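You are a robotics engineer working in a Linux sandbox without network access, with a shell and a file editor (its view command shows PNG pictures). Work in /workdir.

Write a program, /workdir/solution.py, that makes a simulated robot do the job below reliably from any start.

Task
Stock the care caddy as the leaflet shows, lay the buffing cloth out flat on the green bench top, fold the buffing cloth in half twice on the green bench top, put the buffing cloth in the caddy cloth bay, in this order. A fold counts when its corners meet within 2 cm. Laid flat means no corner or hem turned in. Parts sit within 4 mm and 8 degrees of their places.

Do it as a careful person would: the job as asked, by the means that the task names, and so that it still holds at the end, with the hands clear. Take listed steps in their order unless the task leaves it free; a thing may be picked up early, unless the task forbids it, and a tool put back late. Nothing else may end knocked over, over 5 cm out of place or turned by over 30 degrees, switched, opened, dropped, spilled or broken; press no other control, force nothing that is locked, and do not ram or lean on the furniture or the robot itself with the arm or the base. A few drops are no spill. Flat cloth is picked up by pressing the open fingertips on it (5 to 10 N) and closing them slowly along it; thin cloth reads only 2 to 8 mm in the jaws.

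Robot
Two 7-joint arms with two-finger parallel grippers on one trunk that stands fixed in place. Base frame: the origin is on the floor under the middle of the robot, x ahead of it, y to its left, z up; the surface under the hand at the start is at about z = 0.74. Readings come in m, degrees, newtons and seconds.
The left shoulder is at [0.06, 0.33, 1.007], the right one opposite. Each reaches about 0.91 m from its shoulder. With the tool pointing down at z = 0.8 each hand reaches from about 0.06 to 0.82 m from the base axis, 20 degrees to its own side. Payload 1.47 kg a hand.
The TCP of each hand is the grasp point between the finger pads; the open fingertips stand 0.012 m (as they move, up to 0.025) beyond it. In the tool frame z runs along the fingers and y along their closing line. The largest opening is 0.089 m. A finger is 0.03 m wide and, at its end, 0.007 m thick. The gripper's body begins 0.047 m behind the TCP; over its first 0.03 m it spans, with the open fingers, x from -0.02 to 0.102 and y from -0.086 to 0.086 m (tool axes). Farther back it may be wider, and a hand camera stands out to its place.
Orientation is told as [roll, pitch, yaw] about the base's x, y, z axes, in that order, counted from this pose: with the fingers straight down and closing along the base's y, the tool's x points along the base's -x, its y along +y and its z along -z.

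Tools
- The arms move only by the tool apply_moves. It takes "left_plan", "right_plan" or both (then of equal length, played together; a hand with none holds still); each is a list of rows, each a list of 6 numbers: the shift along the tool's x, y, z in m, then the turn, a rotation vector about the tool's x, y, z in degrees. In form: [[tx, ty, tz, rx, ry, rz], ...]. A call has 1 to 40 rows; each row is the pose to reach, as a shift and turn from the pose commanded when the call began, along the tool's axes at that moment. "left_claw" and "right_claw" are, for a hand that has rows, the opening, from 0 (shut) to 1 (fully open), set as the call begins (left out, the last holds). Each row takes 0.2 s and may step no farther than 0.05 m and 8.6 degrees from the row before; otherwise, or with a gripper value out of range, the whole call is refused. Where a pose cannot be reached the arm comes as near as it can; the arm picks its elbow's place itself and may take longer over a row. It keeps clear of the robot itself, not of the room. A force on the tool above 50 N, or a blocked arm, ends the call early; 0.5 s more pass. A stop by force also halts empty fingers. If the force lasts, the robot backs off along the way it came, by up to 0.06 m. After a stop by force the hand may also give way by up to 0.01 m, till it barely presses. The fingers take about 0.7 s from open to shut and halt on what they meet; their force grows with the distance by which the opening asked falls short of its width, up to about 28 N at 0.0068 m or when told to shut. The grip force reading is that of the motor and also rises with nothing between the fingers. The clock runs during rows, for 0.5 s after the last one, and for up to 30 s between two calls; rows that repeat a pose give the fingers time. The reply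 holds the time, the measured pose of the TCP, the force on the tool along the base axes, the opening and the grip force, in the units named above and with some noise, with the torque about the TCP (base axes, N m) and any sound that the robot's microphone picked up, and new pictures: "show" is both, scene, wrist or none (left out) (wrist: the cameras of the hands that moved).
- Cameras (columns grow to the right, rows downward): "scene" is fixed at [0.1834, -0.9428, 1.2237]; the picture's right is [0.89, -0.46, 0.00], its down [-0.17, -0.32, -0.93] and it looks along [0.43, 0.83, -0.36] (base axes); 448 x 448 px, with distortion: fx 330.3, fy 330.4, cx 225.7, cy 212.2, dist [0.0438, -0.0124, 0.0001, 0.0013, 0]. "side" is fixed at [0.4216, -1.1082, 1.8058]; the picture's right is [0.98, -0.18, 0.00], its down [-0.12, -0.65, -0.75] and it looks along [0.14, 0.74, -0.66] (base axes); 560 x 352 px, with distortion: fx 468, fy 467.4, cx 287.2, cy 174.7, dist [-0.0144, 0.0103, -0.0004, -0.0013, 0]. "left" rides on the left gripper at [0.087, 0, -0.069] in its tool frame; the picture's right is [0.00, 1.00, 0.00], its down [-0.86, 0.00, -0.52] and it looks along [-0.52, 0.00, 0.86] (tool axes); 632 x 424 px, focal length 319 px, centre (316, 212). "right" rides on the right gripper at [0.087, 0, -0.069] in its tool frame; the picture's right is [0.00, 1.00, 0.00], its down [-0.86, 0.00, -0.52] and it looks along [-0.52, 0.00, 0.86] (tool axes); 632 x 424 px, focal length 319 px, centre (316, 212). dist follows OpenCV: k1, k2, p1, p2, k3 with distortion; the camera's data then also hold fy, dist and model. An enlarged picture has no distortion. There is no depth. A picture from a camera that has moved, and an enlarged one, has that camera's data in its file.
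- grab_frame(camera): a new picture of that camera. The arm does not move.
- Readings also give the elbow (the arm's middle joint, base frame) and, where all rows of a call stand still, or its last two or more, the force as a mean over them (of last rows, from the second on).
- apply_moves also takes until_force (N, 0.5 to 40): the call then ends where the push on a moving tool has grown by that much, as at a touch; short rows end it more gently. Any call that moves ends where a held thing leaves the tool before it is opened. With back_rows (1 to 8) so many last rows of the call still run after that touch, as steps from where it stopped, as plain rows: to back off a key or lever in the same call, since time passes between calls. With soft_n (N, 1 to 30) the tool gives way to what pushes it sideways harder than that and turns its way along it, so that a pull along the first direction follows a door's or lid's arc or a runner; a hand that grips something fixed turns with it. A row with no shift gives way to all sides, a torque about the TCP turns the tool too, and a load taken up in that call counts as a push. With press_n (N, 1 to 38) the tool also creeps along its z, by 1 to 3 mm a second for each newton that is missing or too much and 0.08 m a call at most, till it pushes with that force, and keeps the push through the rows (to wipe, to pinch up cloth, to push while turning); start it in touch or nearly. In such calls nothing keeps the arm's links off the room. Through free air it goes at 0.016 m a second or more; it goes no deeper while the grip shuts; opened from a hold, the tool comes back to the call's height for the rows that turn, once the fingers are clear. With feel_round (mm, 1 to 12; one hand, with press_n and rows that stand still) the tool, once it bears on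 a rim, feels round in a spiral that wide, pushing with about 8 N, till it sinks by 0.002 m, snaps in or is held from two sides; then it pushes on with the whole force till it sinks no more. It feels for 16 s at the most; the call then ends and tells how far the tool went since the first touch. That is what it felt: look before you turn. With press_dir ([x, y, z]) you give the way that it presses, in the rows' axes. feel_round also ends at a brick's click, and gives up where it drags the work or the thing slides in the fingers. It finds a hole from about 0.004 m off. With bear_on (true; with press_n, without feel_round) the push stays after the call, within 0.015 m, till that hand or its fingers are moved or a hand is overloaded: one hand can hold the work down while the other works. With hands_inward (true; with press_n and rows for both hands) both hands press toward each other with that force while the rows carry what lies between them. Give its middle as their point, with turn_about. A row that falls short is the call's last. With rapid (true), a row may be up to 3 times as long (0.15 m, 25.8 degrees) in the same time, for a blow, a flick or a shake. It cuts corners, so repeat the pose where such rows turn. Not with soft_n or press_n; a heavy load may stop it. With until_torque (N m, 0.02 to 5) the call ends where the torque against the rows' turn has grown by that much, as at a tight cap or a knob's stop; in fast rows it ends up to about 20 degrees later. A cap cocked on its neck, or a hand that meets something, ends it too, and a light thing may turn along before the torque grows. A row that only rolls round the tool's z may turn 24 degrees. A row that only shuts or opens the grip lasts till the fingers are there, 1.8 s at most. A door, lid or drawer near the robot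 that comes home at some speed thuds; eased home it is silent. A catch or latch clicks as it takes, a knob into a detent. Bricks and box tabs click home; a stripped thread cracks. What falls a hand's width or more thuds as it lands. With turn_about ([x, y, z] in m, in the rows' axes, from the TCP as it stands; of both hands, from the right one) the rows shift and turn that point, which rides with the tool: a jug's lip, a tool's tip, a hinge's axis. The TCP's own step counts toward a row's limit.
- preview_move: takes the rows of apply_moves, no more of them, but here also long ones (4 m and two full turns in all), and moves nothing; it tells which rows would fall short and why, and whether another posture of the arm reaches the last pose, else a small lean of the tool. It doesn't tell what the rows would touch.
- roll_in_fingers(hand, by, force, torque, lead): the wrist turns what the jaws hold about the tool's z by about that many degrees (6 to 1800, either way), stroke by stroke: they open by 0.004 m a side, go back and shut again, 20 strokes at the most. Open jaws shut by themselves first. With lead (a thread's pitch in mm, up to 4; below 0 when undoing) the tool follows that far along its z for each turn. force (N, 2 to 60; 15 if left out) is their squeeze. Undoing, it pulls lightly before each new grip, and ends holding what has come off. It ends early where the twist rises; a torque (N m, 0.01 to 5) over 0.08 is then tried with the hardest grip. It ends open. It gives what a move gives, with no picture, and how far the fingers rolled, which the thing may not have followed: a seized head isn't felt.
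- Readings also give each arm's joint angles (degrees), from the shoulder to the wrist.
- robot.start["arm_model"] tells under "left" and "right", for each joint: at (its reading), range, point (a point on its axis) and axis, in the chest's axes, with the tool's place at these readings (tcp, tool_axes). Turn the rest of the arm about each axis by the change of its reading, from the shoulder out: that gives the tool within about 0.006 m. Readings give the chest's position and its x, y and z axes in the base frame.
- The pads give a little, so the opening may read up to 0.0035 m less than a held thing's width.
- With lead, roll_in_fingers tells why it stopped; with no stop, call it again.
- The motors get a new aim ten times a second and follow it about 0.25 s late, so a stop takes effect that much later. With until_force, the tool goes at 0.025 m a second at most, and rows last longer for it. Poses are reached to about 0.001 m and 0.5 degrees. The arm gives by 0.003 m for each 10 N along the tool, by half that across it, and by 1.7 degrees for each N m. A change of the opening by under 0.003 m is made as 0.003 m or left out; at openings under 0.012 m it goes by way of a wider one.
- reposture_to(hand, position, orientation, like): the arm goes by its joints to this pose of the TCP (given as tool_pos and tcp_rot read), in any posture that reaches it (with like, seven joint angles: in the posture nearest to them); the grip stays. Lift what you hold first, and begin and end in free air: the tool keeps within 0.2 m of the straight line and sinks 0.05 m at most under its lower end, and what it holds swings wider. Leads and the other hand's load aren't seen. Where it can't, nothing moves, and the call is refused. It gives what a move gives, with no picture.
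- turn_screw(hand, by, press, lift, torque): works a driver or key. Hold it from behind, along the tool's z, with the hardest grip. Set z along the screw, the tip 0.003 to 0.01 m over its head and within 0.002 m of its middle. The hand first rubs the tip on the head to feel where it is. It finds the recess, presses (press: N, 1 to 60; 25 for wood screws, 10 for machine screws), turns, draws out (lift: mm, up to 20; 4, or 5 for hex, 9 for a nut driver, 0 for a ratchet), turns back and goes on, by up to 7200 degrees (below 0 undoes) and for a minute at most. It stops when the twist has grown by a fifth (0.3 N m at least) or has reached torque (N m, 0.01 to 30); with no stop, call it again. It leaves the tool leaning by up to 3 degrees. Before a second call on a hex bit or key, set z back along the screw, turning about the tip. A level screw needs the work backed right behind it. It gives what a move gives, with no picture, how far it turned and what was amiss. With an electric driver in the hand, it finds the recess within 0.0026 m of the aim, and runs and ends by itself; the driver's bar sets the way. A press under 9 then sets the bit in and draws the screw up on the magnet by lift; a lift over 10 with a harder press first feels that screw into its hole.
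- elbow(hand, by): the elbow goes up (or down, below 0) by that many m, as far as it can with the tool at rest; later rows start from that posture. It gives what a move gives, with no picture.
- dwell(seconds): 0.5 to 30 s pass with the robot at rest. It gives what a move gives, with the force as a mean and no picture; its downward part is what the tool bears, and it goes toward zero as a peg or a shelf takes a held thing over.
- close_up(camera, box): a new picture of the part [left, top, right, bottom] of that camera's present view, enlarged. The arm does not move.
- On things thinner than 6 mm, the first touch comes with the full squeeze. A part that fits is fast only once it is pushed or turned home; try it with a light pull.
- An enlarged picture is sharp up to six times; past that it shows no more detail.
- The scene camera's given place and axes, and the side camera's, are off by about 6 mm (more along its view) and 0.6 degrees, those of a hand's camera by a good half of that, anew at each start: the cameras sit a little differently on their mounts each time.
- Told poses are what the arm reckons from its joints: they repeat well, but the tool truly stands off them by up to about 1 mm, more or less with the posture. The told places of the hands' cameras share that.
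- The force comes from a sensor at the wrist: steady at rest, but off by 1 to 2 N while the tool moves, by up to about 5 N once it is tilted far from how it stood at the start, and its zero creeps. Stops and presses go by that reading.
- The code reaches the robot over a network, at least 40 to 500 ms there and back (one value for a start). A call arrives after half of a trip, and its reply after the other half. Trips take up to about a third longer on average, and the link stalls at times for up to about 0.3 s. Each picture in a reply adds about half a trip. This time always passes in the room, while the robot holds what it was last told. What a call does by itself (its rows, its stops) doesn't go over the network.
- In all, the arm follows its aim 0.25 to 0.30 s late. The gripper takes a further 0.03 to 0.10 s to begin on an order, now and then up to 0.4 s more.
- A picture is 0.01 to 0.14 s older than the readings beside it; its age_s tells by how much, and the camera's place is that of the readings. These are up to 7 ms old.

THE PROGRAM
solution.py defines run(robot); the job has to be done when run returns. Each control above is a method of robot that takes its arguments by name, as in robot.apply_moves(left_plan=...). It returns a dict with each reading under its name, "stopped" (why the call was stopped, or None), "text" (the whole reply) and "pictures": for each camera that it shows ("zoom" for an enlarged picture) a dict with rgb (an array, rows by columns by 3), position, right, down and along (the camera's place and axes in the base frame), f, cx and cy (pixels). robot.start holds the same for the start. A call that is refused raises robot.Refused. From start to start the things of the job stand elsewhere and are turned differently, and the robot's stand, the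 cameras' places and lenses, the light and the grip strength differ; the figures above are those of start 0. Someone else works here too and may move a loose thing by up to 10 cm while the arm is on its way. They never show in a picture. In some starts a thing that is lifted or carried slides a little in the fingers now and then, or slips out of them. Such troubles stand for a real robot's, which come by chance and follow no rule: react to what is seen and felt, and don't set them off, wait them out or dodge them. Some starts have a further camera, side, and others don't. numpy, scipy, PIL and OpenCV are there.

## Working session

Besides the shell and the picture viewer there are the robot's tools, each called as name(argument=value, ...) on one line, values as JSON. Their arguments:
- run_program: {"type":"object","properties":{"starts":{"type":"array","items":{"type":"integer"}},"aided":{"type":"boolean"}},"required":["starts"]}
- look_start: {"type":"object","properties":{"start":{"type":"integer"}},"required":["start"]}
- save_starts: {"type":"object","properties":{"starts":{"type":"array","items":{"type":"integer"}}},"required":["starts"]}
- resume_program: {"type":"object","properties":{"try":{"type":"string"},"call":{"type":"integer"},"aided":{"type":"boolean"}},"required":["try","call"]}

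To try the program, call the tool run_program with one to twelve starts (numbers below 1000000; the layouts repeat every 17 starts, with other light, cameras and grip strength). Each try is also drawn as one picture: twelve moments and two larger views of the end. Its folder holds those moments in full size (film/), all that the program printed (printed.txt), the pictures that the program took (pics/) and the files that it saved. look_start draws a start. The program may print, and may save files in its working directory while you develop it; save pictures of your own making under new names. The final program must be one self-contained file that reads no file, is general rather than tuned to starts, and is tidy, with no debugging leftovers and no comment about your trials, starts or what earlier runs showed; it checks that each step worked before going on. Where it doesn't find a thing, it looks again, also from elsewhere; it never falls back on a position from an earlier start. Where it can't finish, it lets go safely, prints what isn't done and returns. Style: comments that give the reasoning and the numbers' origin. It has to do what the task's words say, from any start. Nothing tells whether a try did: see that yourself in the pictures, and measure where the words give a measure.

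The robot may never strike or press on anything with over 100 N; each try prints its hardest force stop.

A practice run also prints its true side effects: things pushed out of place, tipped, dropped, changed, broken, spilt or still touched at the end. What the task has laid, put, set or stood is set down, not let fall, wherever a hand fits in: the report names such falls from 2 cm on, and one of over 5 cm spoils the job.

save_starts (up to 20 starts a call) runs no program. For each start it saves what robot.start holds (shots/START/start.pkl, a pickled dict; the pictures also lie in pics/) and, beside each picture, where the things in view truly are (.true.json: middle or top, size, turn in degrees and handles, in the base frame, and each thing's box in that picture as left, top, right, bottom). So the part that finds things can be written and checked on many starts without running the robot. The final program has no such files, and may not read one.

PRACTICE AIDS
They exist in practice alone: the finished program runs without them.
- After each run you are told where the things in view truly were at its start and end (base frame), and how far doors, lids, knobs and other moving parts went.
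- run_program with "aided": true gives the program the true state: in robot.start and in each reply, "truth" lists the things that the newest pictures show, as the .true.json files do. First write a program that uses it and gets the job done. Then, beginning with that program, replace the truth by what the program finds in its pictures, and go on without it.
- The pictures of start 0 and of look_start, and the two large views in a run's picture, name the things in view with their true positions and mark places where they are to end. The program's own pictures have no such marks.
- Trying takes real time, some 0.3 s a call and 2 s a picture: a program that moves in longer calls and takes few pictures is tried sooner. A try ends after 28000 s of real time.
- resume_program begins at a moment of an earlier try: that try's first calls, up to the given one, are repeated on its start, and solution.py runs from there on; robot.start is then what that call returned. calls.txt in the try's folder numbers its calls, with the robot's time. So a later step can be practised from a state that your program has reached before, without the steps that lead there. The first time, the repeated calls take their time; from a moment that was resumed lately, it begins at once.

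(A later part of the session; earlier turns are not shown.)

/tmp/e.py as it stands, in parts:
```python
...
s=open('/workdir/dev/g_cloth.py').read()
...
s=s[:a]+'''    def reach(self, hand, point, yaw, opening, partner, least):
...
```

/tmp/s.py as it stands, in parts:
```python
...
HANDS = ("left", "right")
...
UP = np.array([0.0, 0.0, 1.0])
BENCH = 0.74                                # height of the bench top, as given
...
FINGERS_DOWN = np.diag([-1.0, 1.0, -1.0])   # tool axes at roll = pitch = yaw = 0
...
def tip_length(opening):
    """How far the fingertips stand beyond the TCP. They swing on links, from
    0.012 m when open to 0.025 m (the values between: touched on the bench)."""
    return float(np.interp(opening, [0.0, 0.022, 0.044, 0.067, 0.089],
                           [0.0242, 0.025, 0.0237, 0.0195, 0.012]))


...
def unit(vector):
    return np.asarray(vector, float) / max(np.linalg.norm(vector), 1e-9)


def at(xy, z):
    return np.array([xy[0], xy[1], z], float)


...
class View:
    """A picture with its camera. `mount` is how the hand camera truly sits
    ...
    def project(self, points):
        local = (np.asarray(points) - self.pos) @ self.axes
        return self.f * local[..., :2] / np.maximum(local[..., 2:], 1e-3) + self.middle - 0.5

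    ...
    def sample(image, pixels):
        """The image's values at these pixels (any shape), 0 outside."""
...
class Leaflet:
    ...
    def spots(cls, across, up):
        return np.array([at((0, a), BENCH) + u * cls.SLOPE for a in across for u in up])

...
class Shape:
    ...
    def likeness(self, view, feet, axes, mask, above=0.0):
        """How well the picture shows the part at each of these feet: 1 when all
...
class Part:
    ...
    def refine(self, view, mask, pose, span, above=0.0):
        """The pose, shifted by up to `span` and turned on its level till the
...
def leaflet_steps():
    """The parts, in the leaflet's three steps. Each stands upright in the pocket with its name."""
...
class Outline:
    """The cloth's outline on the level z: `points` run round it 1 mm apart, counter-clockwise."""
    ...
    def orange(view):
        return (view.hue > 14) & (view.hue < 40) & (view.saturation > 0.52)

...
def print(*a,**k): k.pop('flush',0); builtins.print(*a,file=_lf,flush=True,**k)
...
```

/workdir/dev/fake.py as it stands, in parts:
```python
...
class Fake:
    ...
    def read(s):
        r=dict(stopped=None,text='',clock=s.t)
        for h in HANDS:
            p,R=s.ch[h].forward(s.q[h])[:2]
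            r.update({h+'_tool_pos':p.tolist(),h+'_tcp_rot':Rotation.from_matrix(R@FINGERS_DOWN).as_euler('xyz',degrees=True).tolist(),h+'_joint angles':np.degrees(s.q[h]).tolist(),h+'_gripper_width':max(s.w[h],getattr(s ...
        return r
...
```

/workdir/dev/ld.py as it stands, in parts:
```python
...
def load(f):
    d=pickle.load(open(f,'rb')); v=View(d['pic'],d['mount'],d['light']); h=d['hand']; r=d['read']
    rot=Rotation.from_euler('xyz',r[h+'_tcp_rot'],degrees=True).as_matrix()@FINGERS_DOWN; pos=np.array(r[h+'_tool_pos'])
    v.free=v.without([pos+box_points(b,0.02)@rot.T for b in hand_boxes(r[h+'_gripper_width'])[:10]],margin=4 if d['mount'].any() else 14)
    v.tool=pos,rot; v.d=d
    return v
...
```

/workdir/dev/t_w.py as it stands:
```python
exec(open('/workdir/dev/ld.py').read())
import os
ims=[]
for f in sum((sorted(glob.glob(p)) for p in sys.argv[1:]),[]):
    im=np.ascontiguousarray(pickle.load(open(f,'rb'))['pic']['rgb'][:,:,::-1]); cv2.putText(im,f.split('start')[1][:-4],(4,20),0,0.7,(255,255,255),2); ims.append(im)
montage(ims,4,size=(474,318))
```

```bash
cd /workdir && for s in 139 140 141 142 143 144 146 149 151; do echo == $s $(sed -n '1,/^CLOTH/p' runs/139_start$s/log.txt | grep -E "heard|With the|shift|drag|no carry|CLOTH|left the" | cut -c1-70 | tr '\n' '|'); done; grep -hE "TC (tent|herded|both)|var herd|LOOK folds=2.*bay=0" runs/139_start1*/log.txt | python3 -c "
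import sys,re,ast,numpy as np
for l in sys.stdin:
    if 'var' in l: print(l.split()[-1],end=' '); continue
    if 'LOOK' in l: print('=>',l.split()[-1]); continue
    tag=l.split()[1]; a,b=l[l.index('[['):].split(']] [['); C=np.array(ast.literal_eval(a+']]')); H=np.array(ast.literal_eval('[['+b))
    u=(H[0]-H[1])[:2]; u=u/np.linalg.norm(u); n=np.array([u[1],-u[0]]); P=np.c_[(C[:,:2]-H[0,:2])@n,(C[:,:2]-H[0,:2])@u]
    near=P[P[:,0]<0].mean(0); far=P[P[:,0]>0].mean(0)
    print(tag,'len %d dx %+d dy %+d |'%((far[0]-near[0])/2,far[0]+near[0],far[1]-near[1]),end=' ')
"
```

```text
== 139 CLOTH 116|
== 140 With the guitar polish bottle: there is no clear way for the right arm|CLOTH 135|
== 141 shift eraser 90 0 0.046 [355. 69.2 767.9]|CLOTH 154|
== 142 CLOTH 104|
== 143 CLOTH 116|
== 144 CLOTH 104|
== 146 CLOTH 126|
== 149 shift eraser 0 0 0.076 [ 455. -242.1 765.6]| ! 101 stopped in row 6 (right hand): the held thing left the tool; | ! 102 stopped in row 1 (right hand): the held thing left the tool; |CLOTH 145|
== 151 ! 21 stopped in row 3 (right hand): the held thing left the tool; t| no carry False|CLOTH 123|
tent len 132 dx -1 dy -7 | 0.036 herded len 102 dx +1 dy -9 | both len 103 dx +2 dy -11 | => 16
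tent len 134 dx +9 dy -4 | 0.05 herded len 113 dx +6 dy -1 | both len 109 dx +8 dy -8 | => 22
tent len 126 dx +0 dy -1 | 0.036 herded len 96 dx +5 dy -3 | both len 92 dx +5 dy -9 | => 45
tent len 128 dx -4 dy +7 | 0.05 herded len 107 dx -1 dy +5 | both len 91 dx +13 dy -17 | => 36
tent len 132 dx +5 dy +1 | 0.05 herded len 112 dx +4 dy +4 | both len 106 dx +0 dy +0 | => 47
tent len 124 dx +10 dy -4 | 0.05 herded len 105 dx +14 dy -9 | both len 102 dx +6 dy -9 | => 18
tent len 131 dx +14 dy -6 | 0.05 herded len 108 dx +14 dy -5 | both len 92 dx +35 dy -25 | => 72
tent len 124 dx -1 dy +8 | 0.036 herded len 95 dx -1 dy +11 | both len 89 dx -5 dy +15 | => 12
tent len 129 dx +4 dy +0 | 0.05 herded len 108 dx +2 dy +0 | both len 105 dx -4 dy +4 | => 17
tent len 122 dx +6 dy -8 | 0.05 herded len 100 dx +11 dy -12 | both len 100 dx +5 dy -10 | => 13
tent len 126 dx +8 dy -3 | 0.05 herded len 104 dx +8 dy -5 | both len 103 dx +3 dy -5 | => 15
tent len 127 dx +12 dy -20 | 0.05 herded len 107 dx +16 dy -16 | both len 94 dx +11 dy -20 | => 32
tent len 130 dx +10 dy -14 | 0.036 herded len 97 dx +17 dy -15 | both len 89 dx +16 dy -28 | => 55
tent len 132 dx +5 dy -9 | 0.036 herded len 103 dx +6 dy -7 | both len 97 dx +17 dy -17 | => 35
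tent len 122 dx -6 dy +7 | 0.05 herded len 100 dx -7 dy +10 | both len 89 dx -2 dy +2 | => 17
```

```bash
cd /workdir && ls runs/139_start147/p0[0-6]*.pkl runs/139_start148/p0*.pkl runs/139_start152/p1[0-3]*.pkl | sed 's|.*start||' | tr '\n' ' '; cat dev/ld.py | head -30; python3 dev/t_w.py "runs/139_start147/p00*r.pkl" "runs/139_start147/p01[0-2]r.pkl" "runs/139_start147/p05[0-9]r.pkl" "runs/139_start148/p01[0-3]r.pkl" "runs/139_start148/p09[0-5]r.pkl" "runs/139_start152/p1[12]*r.pkl"
```

```text
147/p000l.pkl 147/p000r.pkl 147/p005r.pkl 147/p007r.pkl 147/p009r.pkl 147/p012r.pkl 147/p014r.pkl 147/p017r.pkl 147/p019r.pkl 147/p022r.pkl 147/p027r.pkl 147/p029r.pkl 147/p032r.pkl 147/p034r.pkl 147/p037r.pkl 147/p042r.pkl 147/p044r.pkl 147/p047r.pkl 147/p049r.pkl 147/p055r.pkl 147/p057r.pkl 147/p059r.pkl 147/p061r.pkl 147/p063r.pkl 147/p065r.pkl 147/p067r.pkl 147/p069r.pkl 148/p000l.pkl 148/p000r.pkl 148/p007r.pkl 148/p009r.pkl 148/p011r.pkl 148/p013r.pkl 148/p015r.pkl 148/p017r.pkl 148/p021r.pkl 148/p023r.pkl 148/p025r.pkl 148/p027r.pkl 148/p030r.pkl 148/p032r.pkl 148/p035r.pkl 148/p040r.pkl 148/p042r.pkl 148/p044r.pkl 148/p046r.pkl 148/p048r.pkl 148/p050r.pkl 148/p052r.pkl 148/p054r.pkl 148/p056r.pkl 148/p058r.pkl 148/p060r.pkl 148/p062r.pkl 148/p064r.pkl 148/p067r.pkl 148/p069r.pkl 148/p071r.pkl 148/p073r.pkl 148/p075r.pkl 148/p077r.pkl 148/p079r.pkl 148/p082r.pkl 148/p084r.pkl 148/p087r.pkl 148/p092r.pkl 148/p094r.pkl 148/p096r.pkl 148/p098r.pkl 152/p100r.pkl 152/p103r.pkl 152/p105r.pkl 152/p107r.pkl 152/p109r.pkl 152/p111r.pkl 152/p115r.pkl 152/p118r.pkl 152/p120r.pkl 152/p123r.pkl import sys,pickle,glob,json,time
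exec(''.join(open(f'/workdir/dev/{n}.py').read() for n in ('a_motion','b_view','c_find')))
np.set_printoptions(precision=2,suppress=True,linewidth=170)
class FakeRobot: pass
def shot(s):
    d=pickle.load(open(f'/workdir/shots/{s}/start.pkl','rb')); T={}
    for f in glob.glob(f'/workdir/shots/{s}/pics/*.true.json'):
        for t in json.load(open(f))['things']: T[t['name']]=t
    r=FakeRobot(); r.start=d; g=Rig(r)
    return g,[hand_view(g,h,d) for h in HANDS],T
def load(f):
    d=pickle.load(open(f,'rb')); v=View(d['pic'],d['mount'],d['light']); h=d['hand']; r=d['read']
    rot=Rotation.from_euler('xyz',r[h+'_tcp_rot'],degrees=True).as_matrix()@FINGERS_DOWN; pos=np.array(r[h+'_tool_pos'])
    v.free=v.without([pos+box_points(b,0.02)@rot.T for b in hand_boxes(r[h+'_gripper_width'])[:10]],margin=4 if d['mount'].any() else 14)
    v.tool=pos,rot; v.d=d
    return v
def montage(ims,cols,name='v/a.png',size=(500,336)):
    ims=[cv2.resize(i,size,interpolation=cv2.INTER_AREA) for i in ims]
    while len(ims)%cols: ims.append(ims[0]*0)
    cv2.imwrite(name,np.vstack([np.hstack(ims[k:k+cols]) for k in range(0,len(ims),cols)]))
exec(open('/workdir/dev/f_cloth.py').read())
def outline_of(v,z=BENCH+0.002):
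    m=v.free.copy(); T=v.d['truth'].get('care caddy')
    cube=np.indices((2,2,2)).reshape(3,-1).T*2-1
    wood=v.without([np.array(T['centre'])+cube*[0.1,0.166,0.017]],base=np.ones_like(m))==0 if T else m<-1
    p=Outline.paint(v,m,wood); return None if p is None else Outline(v,p,m,z)
def draw_outline(v,o,truth=None,size=500,span=0.42,c=None,marks=()):
    c=o.middle if c is None else c; k=size/span
    G=np.stack(np.meshgrid(c[0]+(size/2-np.arange(size))/k,c[1]+(size/2-np.arange(size))/k,indexing='ij'),-1); G=np.dstack([G,np.full((size,size),c[2])])
    im=np.ascontiguousarray(v.sample(v.rgb,v.project(G))[:,:,::-1]); P=lambda p:(int(round(size/2-(p[1]-c[1])*k)),int(round(size/2-(p[0]-c[0])*k)))
```

View /workdir/v/a.png

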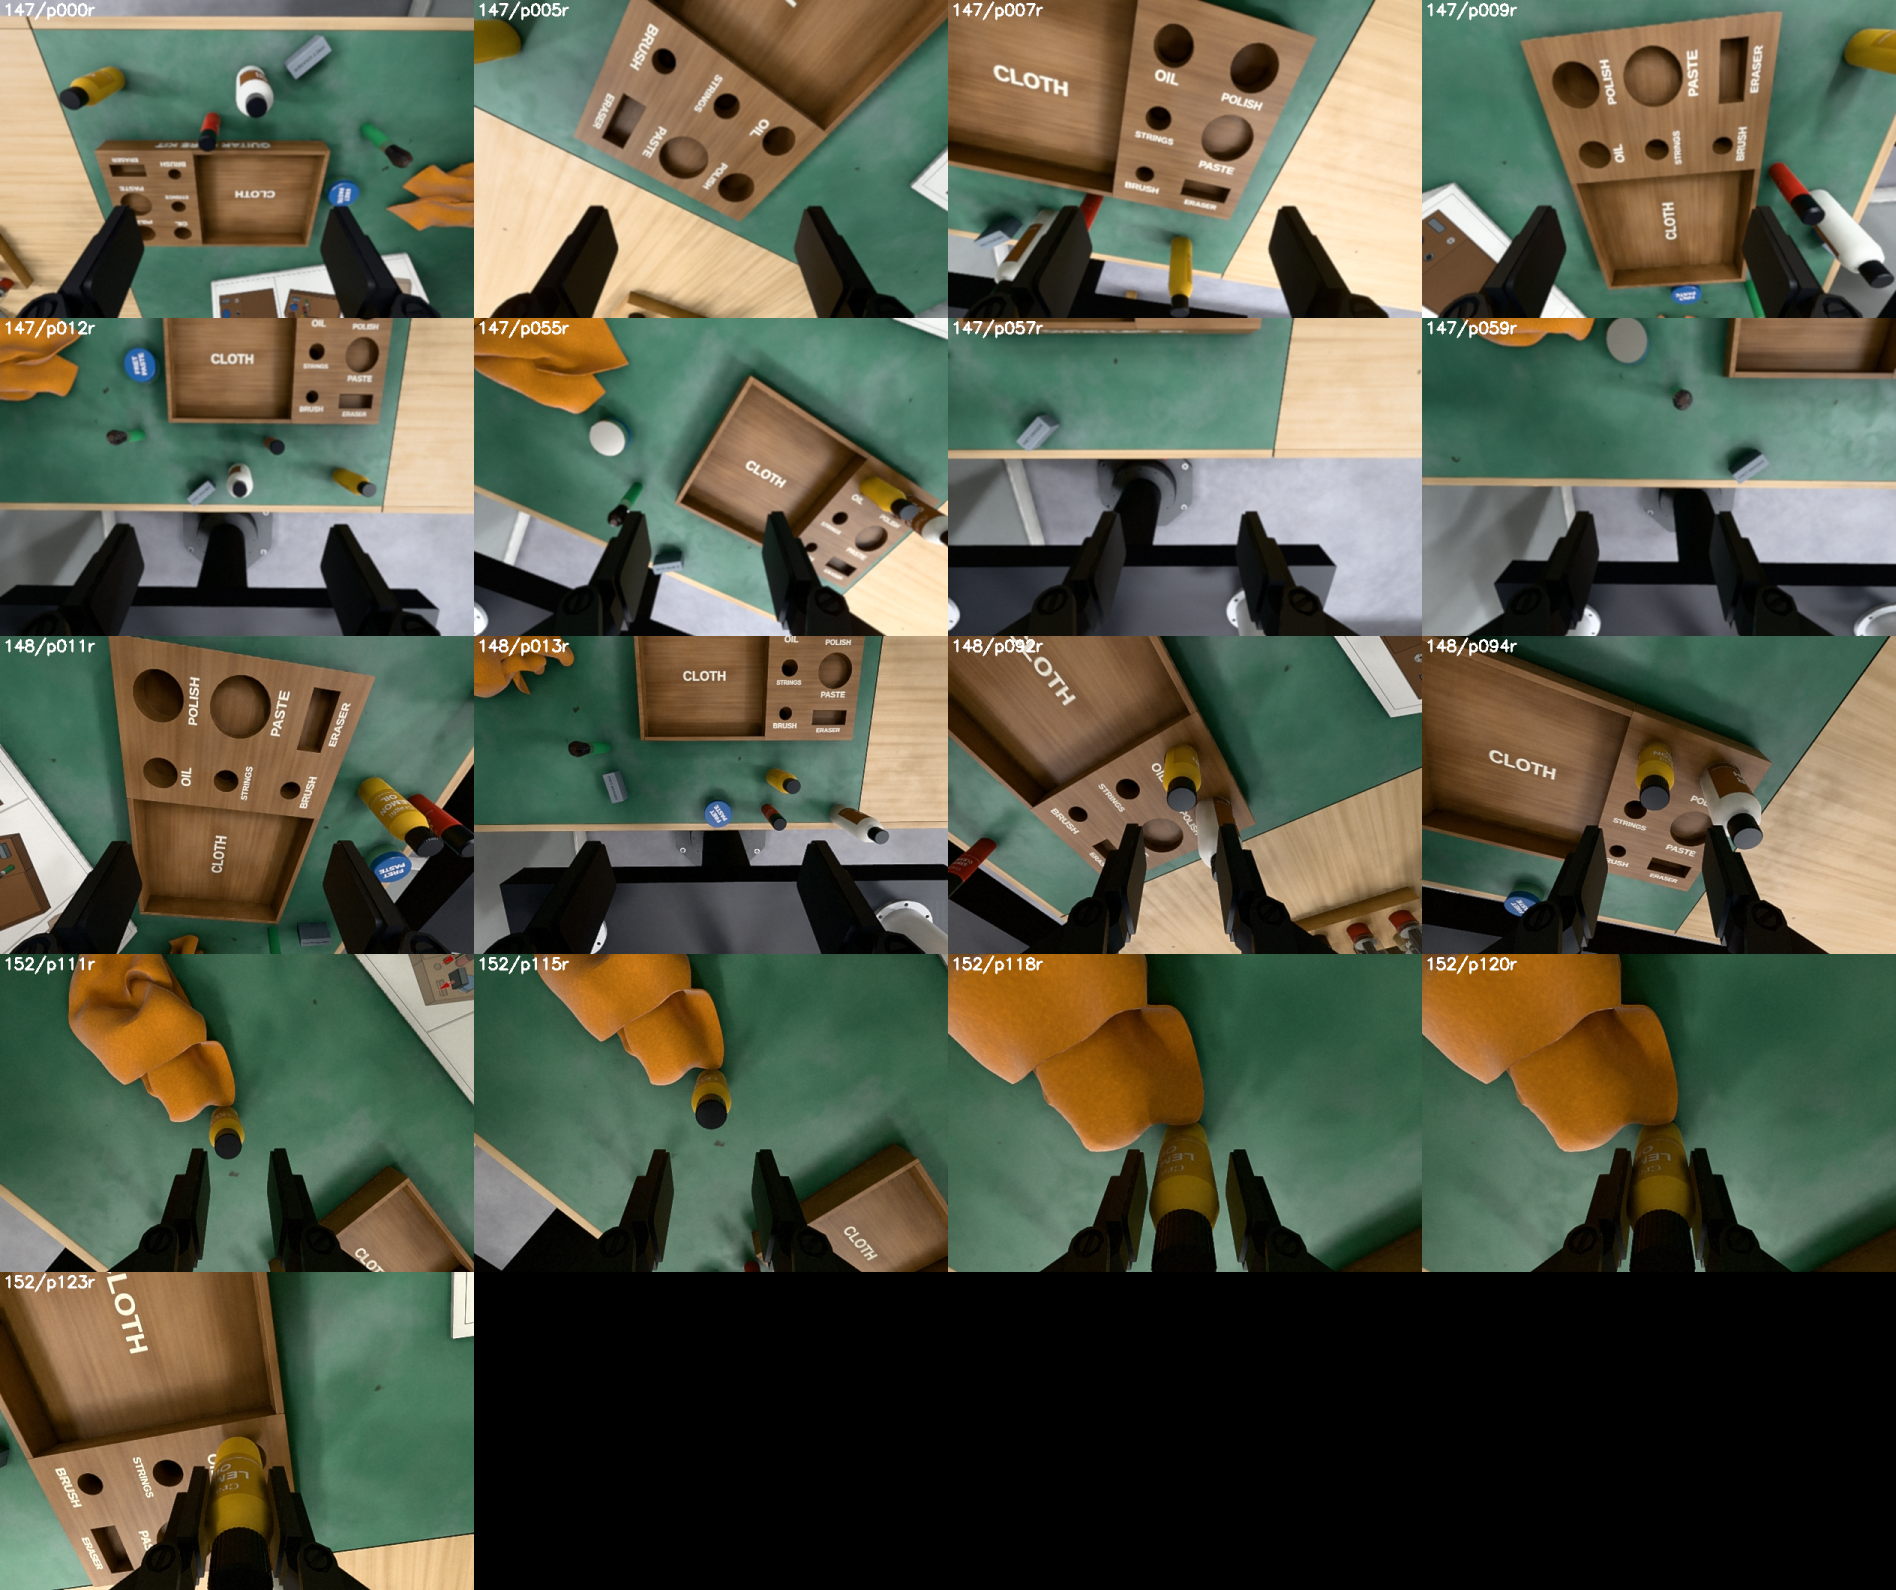

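```bash
cd /workdir && sed -n '/^class Caddy/,/^class Leaflet/p' dev/c_find.py | sed -n '/def find/,$p' | head -90; sed -n '/^class Shape/,/^def leaflet_steps/p' dev/c_find.py
```

```text
    def find(cls, views, near=None):
        """A wooden oblong with something else round it, and dark pockets at one end."""
        outline, outward = cls.rectangle(0, 0, *cls.HALF, 0.03)
        inner, outer = outline[:, 0] - 0.006 * outward, outline[:, 0] + 0.008 * outward
        rims, away = cls.rims()
        rims, away = rims[::5, 0], away[::5]

        def score(poses):
            total = 0
            for view in views:
                wood = view.paint("wood")
                # Beside a face that looks toward the camera, the foot is the outline.
                eye = placed(np.c_[np.zeros((len(poses), 2)), -poses[:, 2]], [(1, 0, 0), (0, 1, 0)])
                eye = np.einsum("nk,nkj->nj", view.pos[:2] - poses[:, :2], eye)
                facing = eye @ outward.T > (outline[:, 0] * outward).sum(1)
                beside = placed(poses, outer)
                beside[..., 2][facing] = BENCH
                bright = np.minimum(view.value, 2)
                total += (share(view, wood, placed(poses, inner), 0.6)
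                          * share(view, view.free - wood, beside, 0.6)
                          + share(view, bright, placed(poses, rims + 0.004 * away), 0.6)
                          - share(view, bright, placed(poses, rims - 0.005 * away), 0.6))
            return total

        grid = level_grid(*REACHED, 0.012, cls.TOP).reshape(-1, 3)
        if near is not None:
            grid = grid[np.linalg.norm(grid[:, :2] - near, axis=1) < 0.13]
        patch = grid[:, None] + circle_outline((0, 0, 0), 0.065, 12)[0][:, 0]
        wooden = np.max([share(v, v.paint("wood"), patch, 0.6) for v in views], 0) > 0.7
        pose, value = best_pose(score, level_poses(grid[wooden], range(0, 360, 6)), (0.006, 0.006, 0.05), 8)
        return cls(pose) if value > 0.6 else None

    def fit(self, views, masks=None, filled=(), mount=None, fixed=False):
        """Fit the pose to the edges in these views of one camera; given a
        `mount`, that is fitted too (with `fixed`, alone) and returned.
        self.misfit is then the share of the edges that do not lie on the model."""
        rims, sides = self.rims(filled), self.rectangle(0, 0, *self.HALF, 0.007)
        local, outward = joined([rims, sides])
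        count = len(rims[0])
        known = np.r_[self.pose, np.zeros(6) if mount is None else mount]
        loose = np.r_[[not fixed] * 3, [mount is not None] * 6]
        # The given errors of a hand camera, 3.5 mm and 0.35 degrees, hold the mount in bounds.
        weight = np.r_[np.zeros(3), np.full(3, 1 / 0.0035), np.full(3, 1 / np.radians(0.35))]

        def arrange(values):
            known[loose] = values
            self.pose = known[:3].copy()
            if mount is not None:
                for view in views:
                    view.seat(known[3:])
            return self.point((0, 0), 0) + local @ self.axes().T

        for reach in (8, 4, 2):
            points, out = arrange(known[loose]), outward @ self.axes().T
            edges, expected = [], 0
            for view, mask in zip(views, masks or [v.free for v in views]):
                # Pockets are darker than the top; the bench is greener than the wood.
                red, green = view.smooth[..., 0].copy(), view.smooth[..., 1]
                found, normals, strength = map(np.concatenate, zip(
                    find_edges(view, red, points[:count], out[:count], reach),
                    find_edges(view, green - red, points[count:], out[count:], reach)))
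                usable = view.sample(mask, view.project(points[:, 0])) > 0.99
                usable[count:] &= ((view.pos - points[count:, 0]) * out[count:]).sum(1) < -0.005
                edges.append((found, normals, usable & (strength > 0.035)))
                expected += usable.sum()

            def misses(values):
                points = arrange(values)[:, 0]
                return np.concatenate([((v.project(points) - found) * normals).sum(1)[usable]
                                       for v, (found, normals, usable) in zip(views, edges)])

            def costs(values):
                # Edges that are far off are others' (Cauchy's measure); the mount's bounds always hold.
                miss, scale = misses(values), reach / 6
                return np.r_[np.sign(miss) * scale * np.sqrt(np.log1p((miss / scale) ** 2)), (known * weight)[loose]]

            miss = misses(optimize.least_squares(costs, known[loose], x_scale=0.001, max_nfev=30).x)
        self.misfit = 1 - (np.abs(miss) < 0.7).sum() / max(expected, 60)
        return known[3:]


class Shape:
    """A part's surface. `profile` runs from the middle of the foot to that of
    the top: height (mm), radius (mm), and the paint up to the next entry ("metal"
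    mirrors what is near; None has print on it). With `core` the section is an oblong."""

    def __init__(self, profile, core=(0.0, 0.0)):
        heights, radii, paints = zip(*profile)
        self.core, self.radius, self.height = np.array(core), max(radii) / 1000, max(heights) / 1000
        if any(core):
class Shape:
    """A part's surface. `profile` runs from the middle of the foot to that of
    the top: height (mm), radius (mm), and the paint up to the next entry ("metal"
    mirrors what is near; None has print on it). With `core` the section is an oblong."""

    def __init__(self, profile, core=(0.0, 0.0)):
        heights, radii, paints = zip(*profile)
        self.core, self.radius, self.height = np.array(core), max(radii) / 1000, max(heights) / 1000
        if any(core):
            ring = np.array([(x, y) for x, y in zip([1] * 12 + list(np.linspace(1, -1, 7)[:-1]),
                                                    list(np.linspace(-1, 1, 13)[:-1]) + [1] * 6)])
            ring = np.vstack([ring, -ring])
            rings = [ring * (self.core * (r > 0) + r / 1000) for r in radii]
        else:
            ring = circle_outline((0, 0, 0), 1, 48)[1][:, :2]
            rings = [ring * r / 1000 for r in radii]
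        self.mesh = np.array([np.c_[ring, np.full(len(ring), z / 1000)] for ring, z in zip(rings, heights)])
        low, high = self.mesh[:-1], self.mesh[1:]
        low_next, high_next = np.roll(low, -1, 1), np.roll(high, -1, 1)
        normals = np.cross(high_next - low, high - low_next)
        areas = np.linalg.norm(normals, axis=2)
        self.normals = normals / areas[..., None]
        self.middles = (low + high + low_next + high_next) / 4
        self.paints = paints[:-1]
        # Spots spread over each paint, and a halo 5 mm off the outline from every side.
        random = np.random.default_rng(0)

        def scatter(count, bands, border):
            chance = (areas * np.array(bands)[:, None]).ravel()
            faces = np.unravel_index(random.choice(chance.size, count, p=chance / chance.sum()), areas.shape)
            up, along = random.uniform(border, 1 - border, (count, 1)), random.uniform(size=(count, 1))
            below, above = (a[faces] + along * (b - a)[faces] for a, b in ((low, low_next), (high, high_next)))
            return below + up * (above - below), self.normals[faces]

        self.spots = {paint: scatter(100, [p == paint for p in self.paints], 0.15)
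                      for paint in dict.fromkeys(self.paints) if paint in PAINTS}
        self.surface = scatter(6000, [True] * len(self.paints), 0.0)
        self.main = next(iter(self.spots))
        ways = random.normal(size=(160, 3)) * (1, 1, 0.6)
        ways /= np.linalg.norm(ways, axis=1, keepdims=True)
        corners = self.mesh.reshape(-1, 3)
        self.halo = corners[np.argmax(ways @ corners.T, 1)] + 0.005 * ways, ways

    def block(self, foot, axes):
        return Block(foot + axes[:, 2] * self.height / 2, axes, (*self.core, self.height / 2), self.radius)

    def bodies(self, foot, axes):
        """The convex pieces between the profile's entries, in the base frame."""
        mesh = foot + self.mesh[:, ::2] @ axes.T
        return [mesh[i:i + 2].reshape(-1, 3) for i in range(len(mesh) - 1)]

    def likeness(self, view, feet, axes, mask, above=0.0):
        """How well the picture shows the part at each of these feet: 1 when all
        paints are in their places and the main one stops at the outline.
        Only what lies higher than `above` on the part is looked at."""
        def look(points, normals):
            keep = points[:, 2] >= above
            points = (feet[:, None] + points[keep] @ axes.T).astype(np.float32)
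            toward = view.pos - points
            facing = (toward * (normals[keep] @ axes.T)).sum(-1) / np.linalg.norm(toward, axis=-1)
            pixels = view.project(points)
            return pixels, facing, view.sample(mask, pixels)

        matches = []
        for paint, spots in self.spots.items():
            pixels, facing, seen = look(*spots)
            weight = np.maximum(facing, 0)
            hits = (view.sample(view.paint(paint), pixels) * weight * seen).sum(1)
            matches.append(hits / np.maximum((weight * np.maximum(seen, 0.4)).sum(1), 1.5))
        pixels, facing, seen = look(*self.halo)
        grazing = np.abs(facing) < 0.25
        spill = seen * view.sample(view.paint(self.main), pixels) + 0.4 * (1 - seen)
        spill = (spill * grazing).sum(1) / np.maximum(grazing.sum(1), 1)
        return np.prod(matches, 0) ** (1 / len(matches)) * (1 - spill)

    def outline(self, view, foot, axes, mask):
        """The edges that this view shows of the part: its outline and the
        borders between its paints. In the part's frame, as find_edges wants them."""
        eye = (view.pos - foot) @ axes
        front = ((eye - self.middles) * self.normals).sum(2) > 0
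        distance = np.linalg.norm(self.middles.mean(1) - eye, axis=1)
        bodies = self.bodies(foot, axes)
        edges = []
        for i, paint in enumerate(self.paints):
            low, high = self.mesh[i], self.mesh[i + 1]
            pairs = []
            for j in np.flatnonzero(front[i] != np.roll(front[i], 1)):
                length = np.linalg.norm(high[j] - low[j])
                pairs += [(low[j] + s / length * (high[j] - low[j]), high[j] - low[j])
                          for s in np.arange(0.001, length - 0.0005, 0.002)]
            if i:
                border = front[i] & front[i - 1] & (len({paint, self.paints[i - 1]} - {None}) == 2)
                after = np.roll(low, -1, 0)
                pairs += [((low[j] + after[j]) / 2, after[j] - low[j])
                          for j in np.flatnonzero((front[i] != front[i - 1]) | border)]
            if pairs:
                points = np.array([(p, p + 0.001 * unit(d)) for p, d in pairs])
                nearer = [b for k, b in enumerate(bodies) if distance[k] < distance[i] and abs(k - i + 0.5) > 1]
                # Eroding what is hidden keeps edges that merely touch a nearer piece.
                free = cv2.dilate(view.without(nearer, 0, np.ones_like(mask)), np.ones((3, 3))) * mask
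                edges.append(points[view.sample(free, view.project(foot + points[:, 0] @ axes.T)) > 0.9])
        return np.concatenate(edges + [np.zeros((0, 2, 3))])

    def contrast(self, view, foot, axes, shifts, mask, above=0.0):
        """For each shift of the part, how much of its outline lies on edges in the picture."""
        local = self.outline(view, foot, axes, mask)
        points = foot + local[local[:, 0, 2] >= above][::2] @ axes.T
        normals = 1.3 * edge_pixels(view, points)[1]
        pixels = view.project((points[:, 0] + shifts[:, None]).astype(np.float32))
        steps = view.sample(view.log, pixels + normals) - view.sample(view.log, pixels - normals)
        steps = np.minimum(np.linalg.norm(steps, axis=-1), 0.35) * view.sample(mask, pixels)
        return steps.sum(1) / max(len(points), 20)

    def fit(self, view, pose_of, start, mask, above=0.0, reaches=(3, 2), prior=0.0):
        """Fit parameters (m, or radians times 0.03 m) so that the edges at the
        pose pose_of(parameters) lie on the picture's. Also gives the share that do."""
        values, start = np.array(start, float), np.array(start, float)
        for reach in reaches:
            foot, axes = pose_of(values)
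            local = self.outline(view, foot, axes, mask)
            local = local[local[:, 0, 2] >= above]
            if len(local) < 12:
                return values, 0.0
            found, normals, strength = find_edges(view, view.log, foot + local @ axes.T,
                                                  np.zeros(3), reach, signed=False)
            usable = strength > 0.06

            def misses(values):
                foot, axes = pose_of(values)
                miss = ((view.project(foot + local[:, 0] @ axes.T) - found) * normals).sum(1)
                return np.r_[miss[usable], prior * (values - start)]

            result = optimize.least_squares(misses, values, loss="cauchy", f_scale=reach / 4,
                                            x_scale=0.001, max_nfev=30)
            values = result.x
        return values, (np.abs(result.fun[:-len(values)]) < 1.2).sum() / len(local)


class Part:
    """A thing for the caddy. `depth` is its pocket's, `hold` the height on it
    that the fingertips reach down to. `pose` is its foot and axes, once seen."""

    SURE = 0.42     # of `find`'s measure: the parts mostly reach 0.6 to 0.9, other things under 0.35

    def __init__(self, key, name, depth, hold, profile, core=(0.0, 0.0)):
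        self.key, self.name, self.depth, self.hold = key, name, depth, hold
        self.shape = Shape(profile, core)
        self.round = not any(core)
        self.pose, self.seated = None, False
        self.askew = False      # whether it leans on something, so that `pose` is only rough
        self.doubted = False    # whether it has been put back because it seemed to have slid in the jaws

    def seat(self, caddy):
        xy = Caddy.ROUND[self.key][:2] if self.round else Caddy.SLOT[:2]
        return caddy.point(xy, Caddy.TOP - self.depth), caddy.axes()

    def block(self):
        return self.shape.block(*self.pose)

    def levels(self):
        """The heights of its lowest and its highest point."""
        heights = np.vstack(self.shape.bodies(*self.pose))[:, 2]
        return heights.min(), heights.max()

    def over_pocket(self, caddy):
        return np.linalg.norm((self.block().centre - self.seat(caddy)[0])[:2]) < 0.02

    def upright(self):
        return self.pose[1][2, 2] > 0.9

    def stances(self, fallen):
        """The ways that the part can stand (or lie): its foot, from the point under its middle, and its axes."""
        if not fallen:
            return [(np.zeros(3), turn(UP, yaw))
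                    for yaw in np.radians([0.0] if self.round else np.arange(0, 180, 12))]
        lying = [turn(UP, yaw) @ turn((0, 1, 0), np.pi / 2)
                 for yaw in np.radians(np.arange(0, 360 if self.round else 180, 12))]
        shape = self.shape
        return [((shape.radius + shape.core[0]) * UP - axes[:, 2] * shape.height / 2, axes) for axes in lying]

    def find(self, view, mask, points, fallen=False, least=SURE):
        """The part's pose at one of these points, if colours and edges both
        bear it out, and how well they do."""
        shape = self.shape
        blot = cv2.dilate(view.paint(shape.main) * mask, np.ones((7, 7)))
        middle = shape.spots[shape.main][0].mean(0)
        guesses = []
        for offset, axes in self.stances(fallen):
            feet = points[view.sample(blot, view.project(points + offset + axes @ middle)) > 0.5] + offset
            if len(feet):
                feet = feet[::1 + len(feet) // 3000]
                values = shape.likeness(view, feet, axes, mask)
                guesses += [(values[i], feet[i], axes) for i in np.argsort(-values)[:150] if values[i] > 0.25]
        best, best_value, tried = None, least, []
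        for _, foot, axes in sorted(guesses, key=lambda g: -g[0]):
            if len(tried) < 3 and all(np.linalg.norm(foot - t) > 0.02 for t in tried):
                tried.append(foot)
                pose, agreed = self.refine(view, mask, (foot, axes), 0.012)
                value = agreed * np.sqrt(shape.likeness(view, pose[0][None], pose[1], mask)[0])
                if value > best_value:
                    best, best_value = pose, value
        return best, best_value

    def refine(self, view, mask, pose, span, above=0.0):
        """The pose, shifted by up to `span` and turned on its level till the
        edges fit; and the share of them that do."""
        foot, axes = pose
        middle = foot + axes[:, 2] * self.shape.height / 2
        turns = not self.round or axes[2, 2] < 0.9

        def pose_of(values):
            spin = turn(UP, values[2:].sum() / 0.03)
            return middle + at(values, 0) + spin @ (foot - middle), spin @ axes

        cell = 1.5 * np.linalg.norm(view.pos - middle) / view.f
        shifts = level_grid((-span, -span), (span, span), cell, 0).reshape(-1, 3)
        arcs = 0.03 * np.radians([0, -4, 4, -8, 8, -12, 12] if turns else [0])
        values = [self.shape.contrast(view, *pose_of(np.array([0, 0, arc])), shifts, mask, above) for arc in arcs]
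        k, i = np.unravel_index(np.argmax(values), np.shape(values))
        values, agreed = self.shape.fit(view, pose_of, [*shifts[i, :2], arcs[k]][:2 + turns], mask, above)
        return pose_of(values), agreed


def leaflet_steps():
```

```bash
cd /workdir && cat > /tmp/t1.py <<'E'
exec(open('/workdir/dev/ld.py').read())
P={p.key:p for p in sum(leaflet_steps(),[])}
for f,k in (('148/p013r','oil'),('148/p092r','oil'),('148/p094r','oil'),('148/p013r','polish'),('147/p012r','strings'),('147/p000r','strings'),('147/p009r','strings'),('152/p111r','oil')):
    v=load('runs/139_start'+f+'.pkl'); p=P[k]; t=v.d['truth'][p.name]; foot=np.array(t['centre'])-UP*p.shape.height/2
    pose,ag=p.refine(v,v.free,(foot,np.eye(3)),0.012); print(f,k,'agreed %.2f like %.2f'%(ag,p.shape.likeness(v,pose[0][None],pose[1],v.free)[0]),v.light)
    for paint,(pts,nr) in p.shape.spots.items():
        q=pose[0]+pts; ok=(((v.pos-q)*nr).sum(1)/np.linalg.norm(v.pos-q,axis=1)>0.2)&(pts[:,2]>0.03); px=v.project(q[ok])
        if ok.sum(): print('   ',paint,ok.sum(),[np.percentile(v.sample(c,px),[20,50,80]).round(2).tolist() for c in (v.hue,v.saturation,v.value)],v.sample(v.paint(paint),px).mean().round(2))
for f in sorted(glob.glob('runs/139_*/w*both_r.pkl')):
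    d=pickle.load(open(f,'rb')); v=View(d['pic'],d['mount']); r=d['read']; H={}
    for h in HANDS:
        rot=Rotation.from_euler('xyz',r[h+'_tcp_rot'],degrees=True).as_matrix()@FINGERS_DOWN; H[h]=np.array(r[h+'_tool_pos'])+tip_length(0.01)*rot[:,2]
    n=unit(np.cross(at(H['left']-H['right'],0),UP)); C=np.array(d['truth']['buffing cloth']['own_corners']); s=np.arange(-0.16,0.16,0.001); out=[]
    for o in (0,0.02):
        line=at(H['left']+o*np.cross(UP,n),BENCH+0.003)+s[:,None]*n
        on=s[ndimage.minimum_filter1d(v.sample(Outline.orange(v).astype(np.float32),v.project(line)),5)>0.5]; out+=[round(on[0]*1e3),round(on[-1]*1e3),'dx',round((on[0]+on[-1])*1e3)]
    x=(C-H['left'])@n*1e3; print(f[14:17],out,'true',x[x<0].min().round(),x[x>0].max().round(),(x[x<0].min()+x[x>0].max()).round())
E
python3 /tmp/t1.py & for f in $(ls runs/139_start*/log.txt); do grep -B2 -A1 " felt " $f | grep -E "felt|LOOK|stacked" | sed -E 's/.*(bay=. neat=.).*(apart [0-9]+)/\1 \2/; s/.* felt /felt /' | tr '\n' ' ' | sed "s|^|$(echo $f | cut -d/ -f2) |; s/stacked True/T\n   /g; s/stacked False/F\n   /g"; done; wait; grep -hE "LOOK folds=None open=(0.9[7-9]|1.0).*neat=0" runs/139_start1*/log.txt | sed -E 's/truth .*\]\]//' | cut -c1-150; N=245 TOP=1 python3 dev/story.py 139/146:126:420 139/152:400:560
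```

```text
139_start142 bay=0 neat=1 apart 47 felt [31, 38]    F
    bay=0 neat=1 apart 18 felt [36, 31]    T
    bay=1 neat=1 apart 12 felt [39, 33]    T
    139_start143 bay=0 neat=1 apart 12 felt [35, 28]    T
    139_start144 bay=0 neat=1 apart 17 felt [31, 27]    T
    bay=1 neat=1 apart 13 felt [13, 25]    F
    bay=0 neat=1 apart 13 felt [30, 27]    T
    bay=1 neat=1 apart 21 felt [7, 26]    F
    139_start149 bay=0 neat=1 apart 55 felt [13, 36]    F
    139_start151 bay=0 neat=1 apart 17 felt [35, 32]    T
    bay=1 neat=1 apart 19 felt [3, 29]    F
    148/p013r oil agreed 0.61 like 0.46 [41.53 80.68 61.85]
    yellow 18 [[34.97, 35.95, 37.75], [0.83, 0.92, 0.95], [1.39, 1.7, 2.17]] 0.19
    black 48 [[38.38, 91.88, 271.47], [0.13, 0.54, 0.81], [0.33, 0.7, 0.74]] 0.86
148/p092r oil agreed 0.64 like 0.00 [41.53 80.68 61.85]
    yellow 17 [[33.68, 35.24, 36.61], [0.9, 0.93, 0.96], [1.33, 1.58, 2.03]] 0.0
    black 51 [[27.13, 53.66, 295.0], [0.1, 0.75, 0.9], [0.27, 0.53, 0.96]] 0.97
148/p094r oil agreed 0.66 like 0.00 [41.53 80.68 61.85]
    yellow 22 [[30.13, 33.97, 36.89], [0.72, 0.92, 0.95], [1.25, 1.43, 1.97]] 0.0
    black 51 [[29.08, 47.11, 301.8], [0.12, 0.72, 0.88], [0.22, 0.48, 0.77]] 0.98
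148/p013r polish agreed 0.75 like 0.19 [41.53 80.68 61.85]
    white 25 [[-8.01, 3.09, 10.5], [0.15, 0.16, 0.2], [1.85, 2.32, 3.02]] 0.91
    black 58 [[35.96, 135.32, 313.46], [0.11, 0.14, 0.45], [0.11, 1.17, 1.37]] 0.5
147/p012r strings agreed 0.59 like 0.00 [ 68.51 113.62  94.68]
    black 21 [[150.55, 199.53, 215.85], [0.22, 0.24, 0.32], [0.32, 0.34, 1.02]] 0.56
147/p000r strings agreed 0.47 like 0.79 [ 68.51 113.62  94.68]
    red 13 [[6.8, 7.54, 9.43], [0.73, 0.81, 0.9], [0.96, 1.11, 1.51]] 0.99
    black 45 [[99.29, 158.69, 217.7], [0.3, 0.4, 0.64], [0.2, 0.26, 0.42]] 0.58
147/p009r strings agreed 0.37 like 0.61 [ 68.51 113.62  94.68]
    red 29 [[8.03, 8.3, 9.3], [0.84, 0.91, 0.96], [0.77, 0.94, 1.5]] 0.97
    black 52 [[36.05, 156.71, 212.62], [0.29, 0.46, 0.84], [0.13, 0.18, 0.35]] 0.42
152/p111r oil agreed 0.77 like 0.73 [ 61.31 101.6   76.8 ]
    yellow 10 [[43.26, 44.24, 45.66], [0.75, 0.89, 0.95], [1.03, 1.23, 1.54]] 0.9
    black 43 [[37.74, 147.84, 225.16], [0.11, 0.34, 0.83], [0.26, 0.39, 0.59]] 0.92
139 [-95, 90, 'dx', -5, -97, 102, 'dx', 5] true -102.0 105.0 2.0
140 [-100, 112, 'dx', 12, -87, 66, 'dx', -21] true -106.0 120.0 14.0
140 [-89, 102, 'dx', 13, -87, 97, 'dx', 10] true -92.0 106.0 14.0
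141 [-92, 66, 'dx', -26, -89, 101, 'dx', 12] true -86.0 107.0 21.0
142 [-104, 99, 'dx', -5, -110, 93, 'dx', -17] true -106.0 108.0 2.0
142 [-99, 98, 'dx', -1, -101, 100, 'dx', -1] true -101.0 107.0 6.0
143 [-79, 108, 'dx', 29, -79, 110, 'dx', 31] true -76.0 117.0 41.0
143 [-94, 92, 'dx', -2, -91, 96, 'dx', 5] true -96.0 89.0 -7.0
144 [-104, 93, 'dx', -11, -105, 100, 'dx', -5] true -108.0 105.0 -3.0
144 [-95, 98, 'dx', 3, -94, 99, 'dx', 5] true -98.0 104.0 7.0
144 [-100, 100, 'dx', 0, -89, 98, 'dx', 9] true -104.0 105.0 2.0
149 [-92, 106, 'dx', 14, -93, 103, 'dx', 10] true -90.0 109.0 20.0
149 [-90, 98, 'dx', 8, -84, 100, 'dx', 16] true -81.0 104.0 23.0
151 [-88, 103, 'dx', 15, -88, 105, 'dx', 17] true -90.0 110.0 20.0
151 [-88, 88, 'dx', 0, -90, 92, 'dx', 2] true -94.0 89.0 -5.0
#547 t=1146 LOOK folds=None open=0.99 whole=True bay=0 neat=0 sides [300, 293, 294, 298] stray 42 mid [507, 150]  0.97 0.759 apart 
#356 t=663 LOOK folds=None open=0.99 whole=True bay=0 neat=0 sides [292, 298, 295, 292] stray 19 mid [434, 209]  0.97 0.762 apart 
#371 t=692 LOOK folds=None open=0.98 whole=True bay=0 neat=0 sides [290, 288, 296, 293] stray 14 mid [466, 213]  0.96 0.762 apart 
#385 t=710 LOOK folds=None open=0.98 whole=True bay=0 neat=0 sides [292, 290, 290, 297] stray 12 mid [466, 212]  0.97 0.761 apart 
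#400 t=733 LOOK folds=None open=0.98 whole=True bay=0 neat=0 sides [292, 291, 291, 297] stray 12 mid [467, 212]  0.97 0.761 apart 
#441 t=826 LOOK folds=None open=1.00 whole=True bay=0 neat=0 sides [299, 294, 293, 294] stray 16 mid [500, 210]  0.97 0.761 apart 
#462 t=858 LOOK folds=None open=1.00 whole=True bay=0 neat=0 sides [299, 292, 293, 297] stray 14 mid [500, 210]  0.98 0.758 apart 
#307 t=526 LOOK folds=None open=0.98 whole=True bay=0 neat=0 sides [295, 299, 284, 290] stray 20 mid [585, 163]  0.96 0.768 apart 
#322 t=547 LOOK folds=None open=0.98 whole=True bay=0 neat=0 sides [295, 298, 287, 290] stray 26 mid [589, 160]  0.97 0.76 apart 
#341 t=582 LOOK folds=None open=0.99 whole=True bay=0 neat=0 sides [295, 298, 289, 292] stray 17 mid [591, 159]  0.97 0.761 apart 
#382 t=660 LOOK folds=None open=0.98 whole=True bay=0 neat=0 sides [295, 303, 288, 282] stray 10 mid [595, 158]  0.97 0.756 apart 
#598 t=1055 LOOK folds=None open=0.98 whole=True bay=0 neat=0 sides [296, 293, 291, 293] stray 34 mid [586, 158]  0.96 0.758 apart 
#245 t=402 LOOK folds=None open=0.98 whole=True bay=0 neat=0 sides [290, 298, 292, 291] stray 30 mid [434, 247]  0.95 0.758 apart 
#287 t=480 LOOK folds=None open=0.97 whole=True bay=0 neat=0 sides [296, 301, 292, 274] stray 23 mid [464, 258]  0.96 0.754 apart 
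#343 t=582 LOOK folds=None open=0.98 whole=True bay=0 neat=0 sides [300, 289, 283, 292] stray 7 mid [488, 254]  0.95 0.758 apart 
#463 t=1000 LOOK folds=None open=0.97 whole=False bay=0 neat=0 sides [288, 285, 287, 298] stray 20 mid [568, 259]  0.96 0.768 apart 
#608 t=1320 LOOK folds=None open=0.99 whole=False bay=0 neat=0 sides [298, 295, 292, 289] stray 20 mid [574, 260]  0.97 0.754 apart 
#638 t=1363 LOOK folds=None open=0.99 whole=False bay=0 neat=0 sides [297, 292, 293, 291] stray 10 mid [469, 207]  0.97 0.753 apart 
#361 t=733 LOOK folds=None open=1.00 whole=True bay=0 neat=0 sides [297, 294, 295, 296] stray 18 mid [637, 160]  0.99 0.755 apart 
#381 t=774 LOOK folds=None open=1.00 whole=True bay=0 neat=0 sides [296, 292, 296, 295] stray 18 mid [637, 160]  0.98 0.754 apart 
#399 t=809 LOOK folds=None open=1.00 whole=True bay=0 neat=0 sides [297, 295, 296, 291] stray 18 mid [637, 160]  0.97 0.754 apart 
#446 t=904 LOOK folds=None open=1.00 whole=False bay=0 neat=0 sides [297, 297, 294, 293] stray 26 mid [653, 149]  0.99 0.754 apart 
#463 t=934 LOOK folds=None open=1.00 whole=True bay=0 neat=0 sides [297, 297, 293, 292] stray 16 mid [622, 159]  0.99 0.754 apart 
#478 t=958 LOOK folds=None open=1.00 whole=True bay=0 neat=0 sides [296, 297, 294, 293] stray 12 mid [622, 160]  0.99 0.757 apart 
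#520 t=1061 LOOK folds=None open=1.00 whole=True bay=0 neat=0 sides [300, 292, 291, 297] stray 18 mid [640, 162]  0.98 0.757 apart 
#540 t=1099 LOOK folds=None open=1.00 whole=True bay=0 neat=0 sides [299, 290, 292, 298] stray 19 mid [640, 163]  0.98 0.755 apart 
#563 t=1142 LOOK folds=None open=1.00 whole=True bay=0 neat=0 sides [298, 289, 294, 297] stray 18 mid [640, 162]  0.98 0.755 apart 
#607 t=1232 LOOK folds=None open=1.00 whole=True bay=0 neat=0 sides [295, 296, 298, 294] stray 16 mid [637, 147]  0.99 0.751 apart 
29
```

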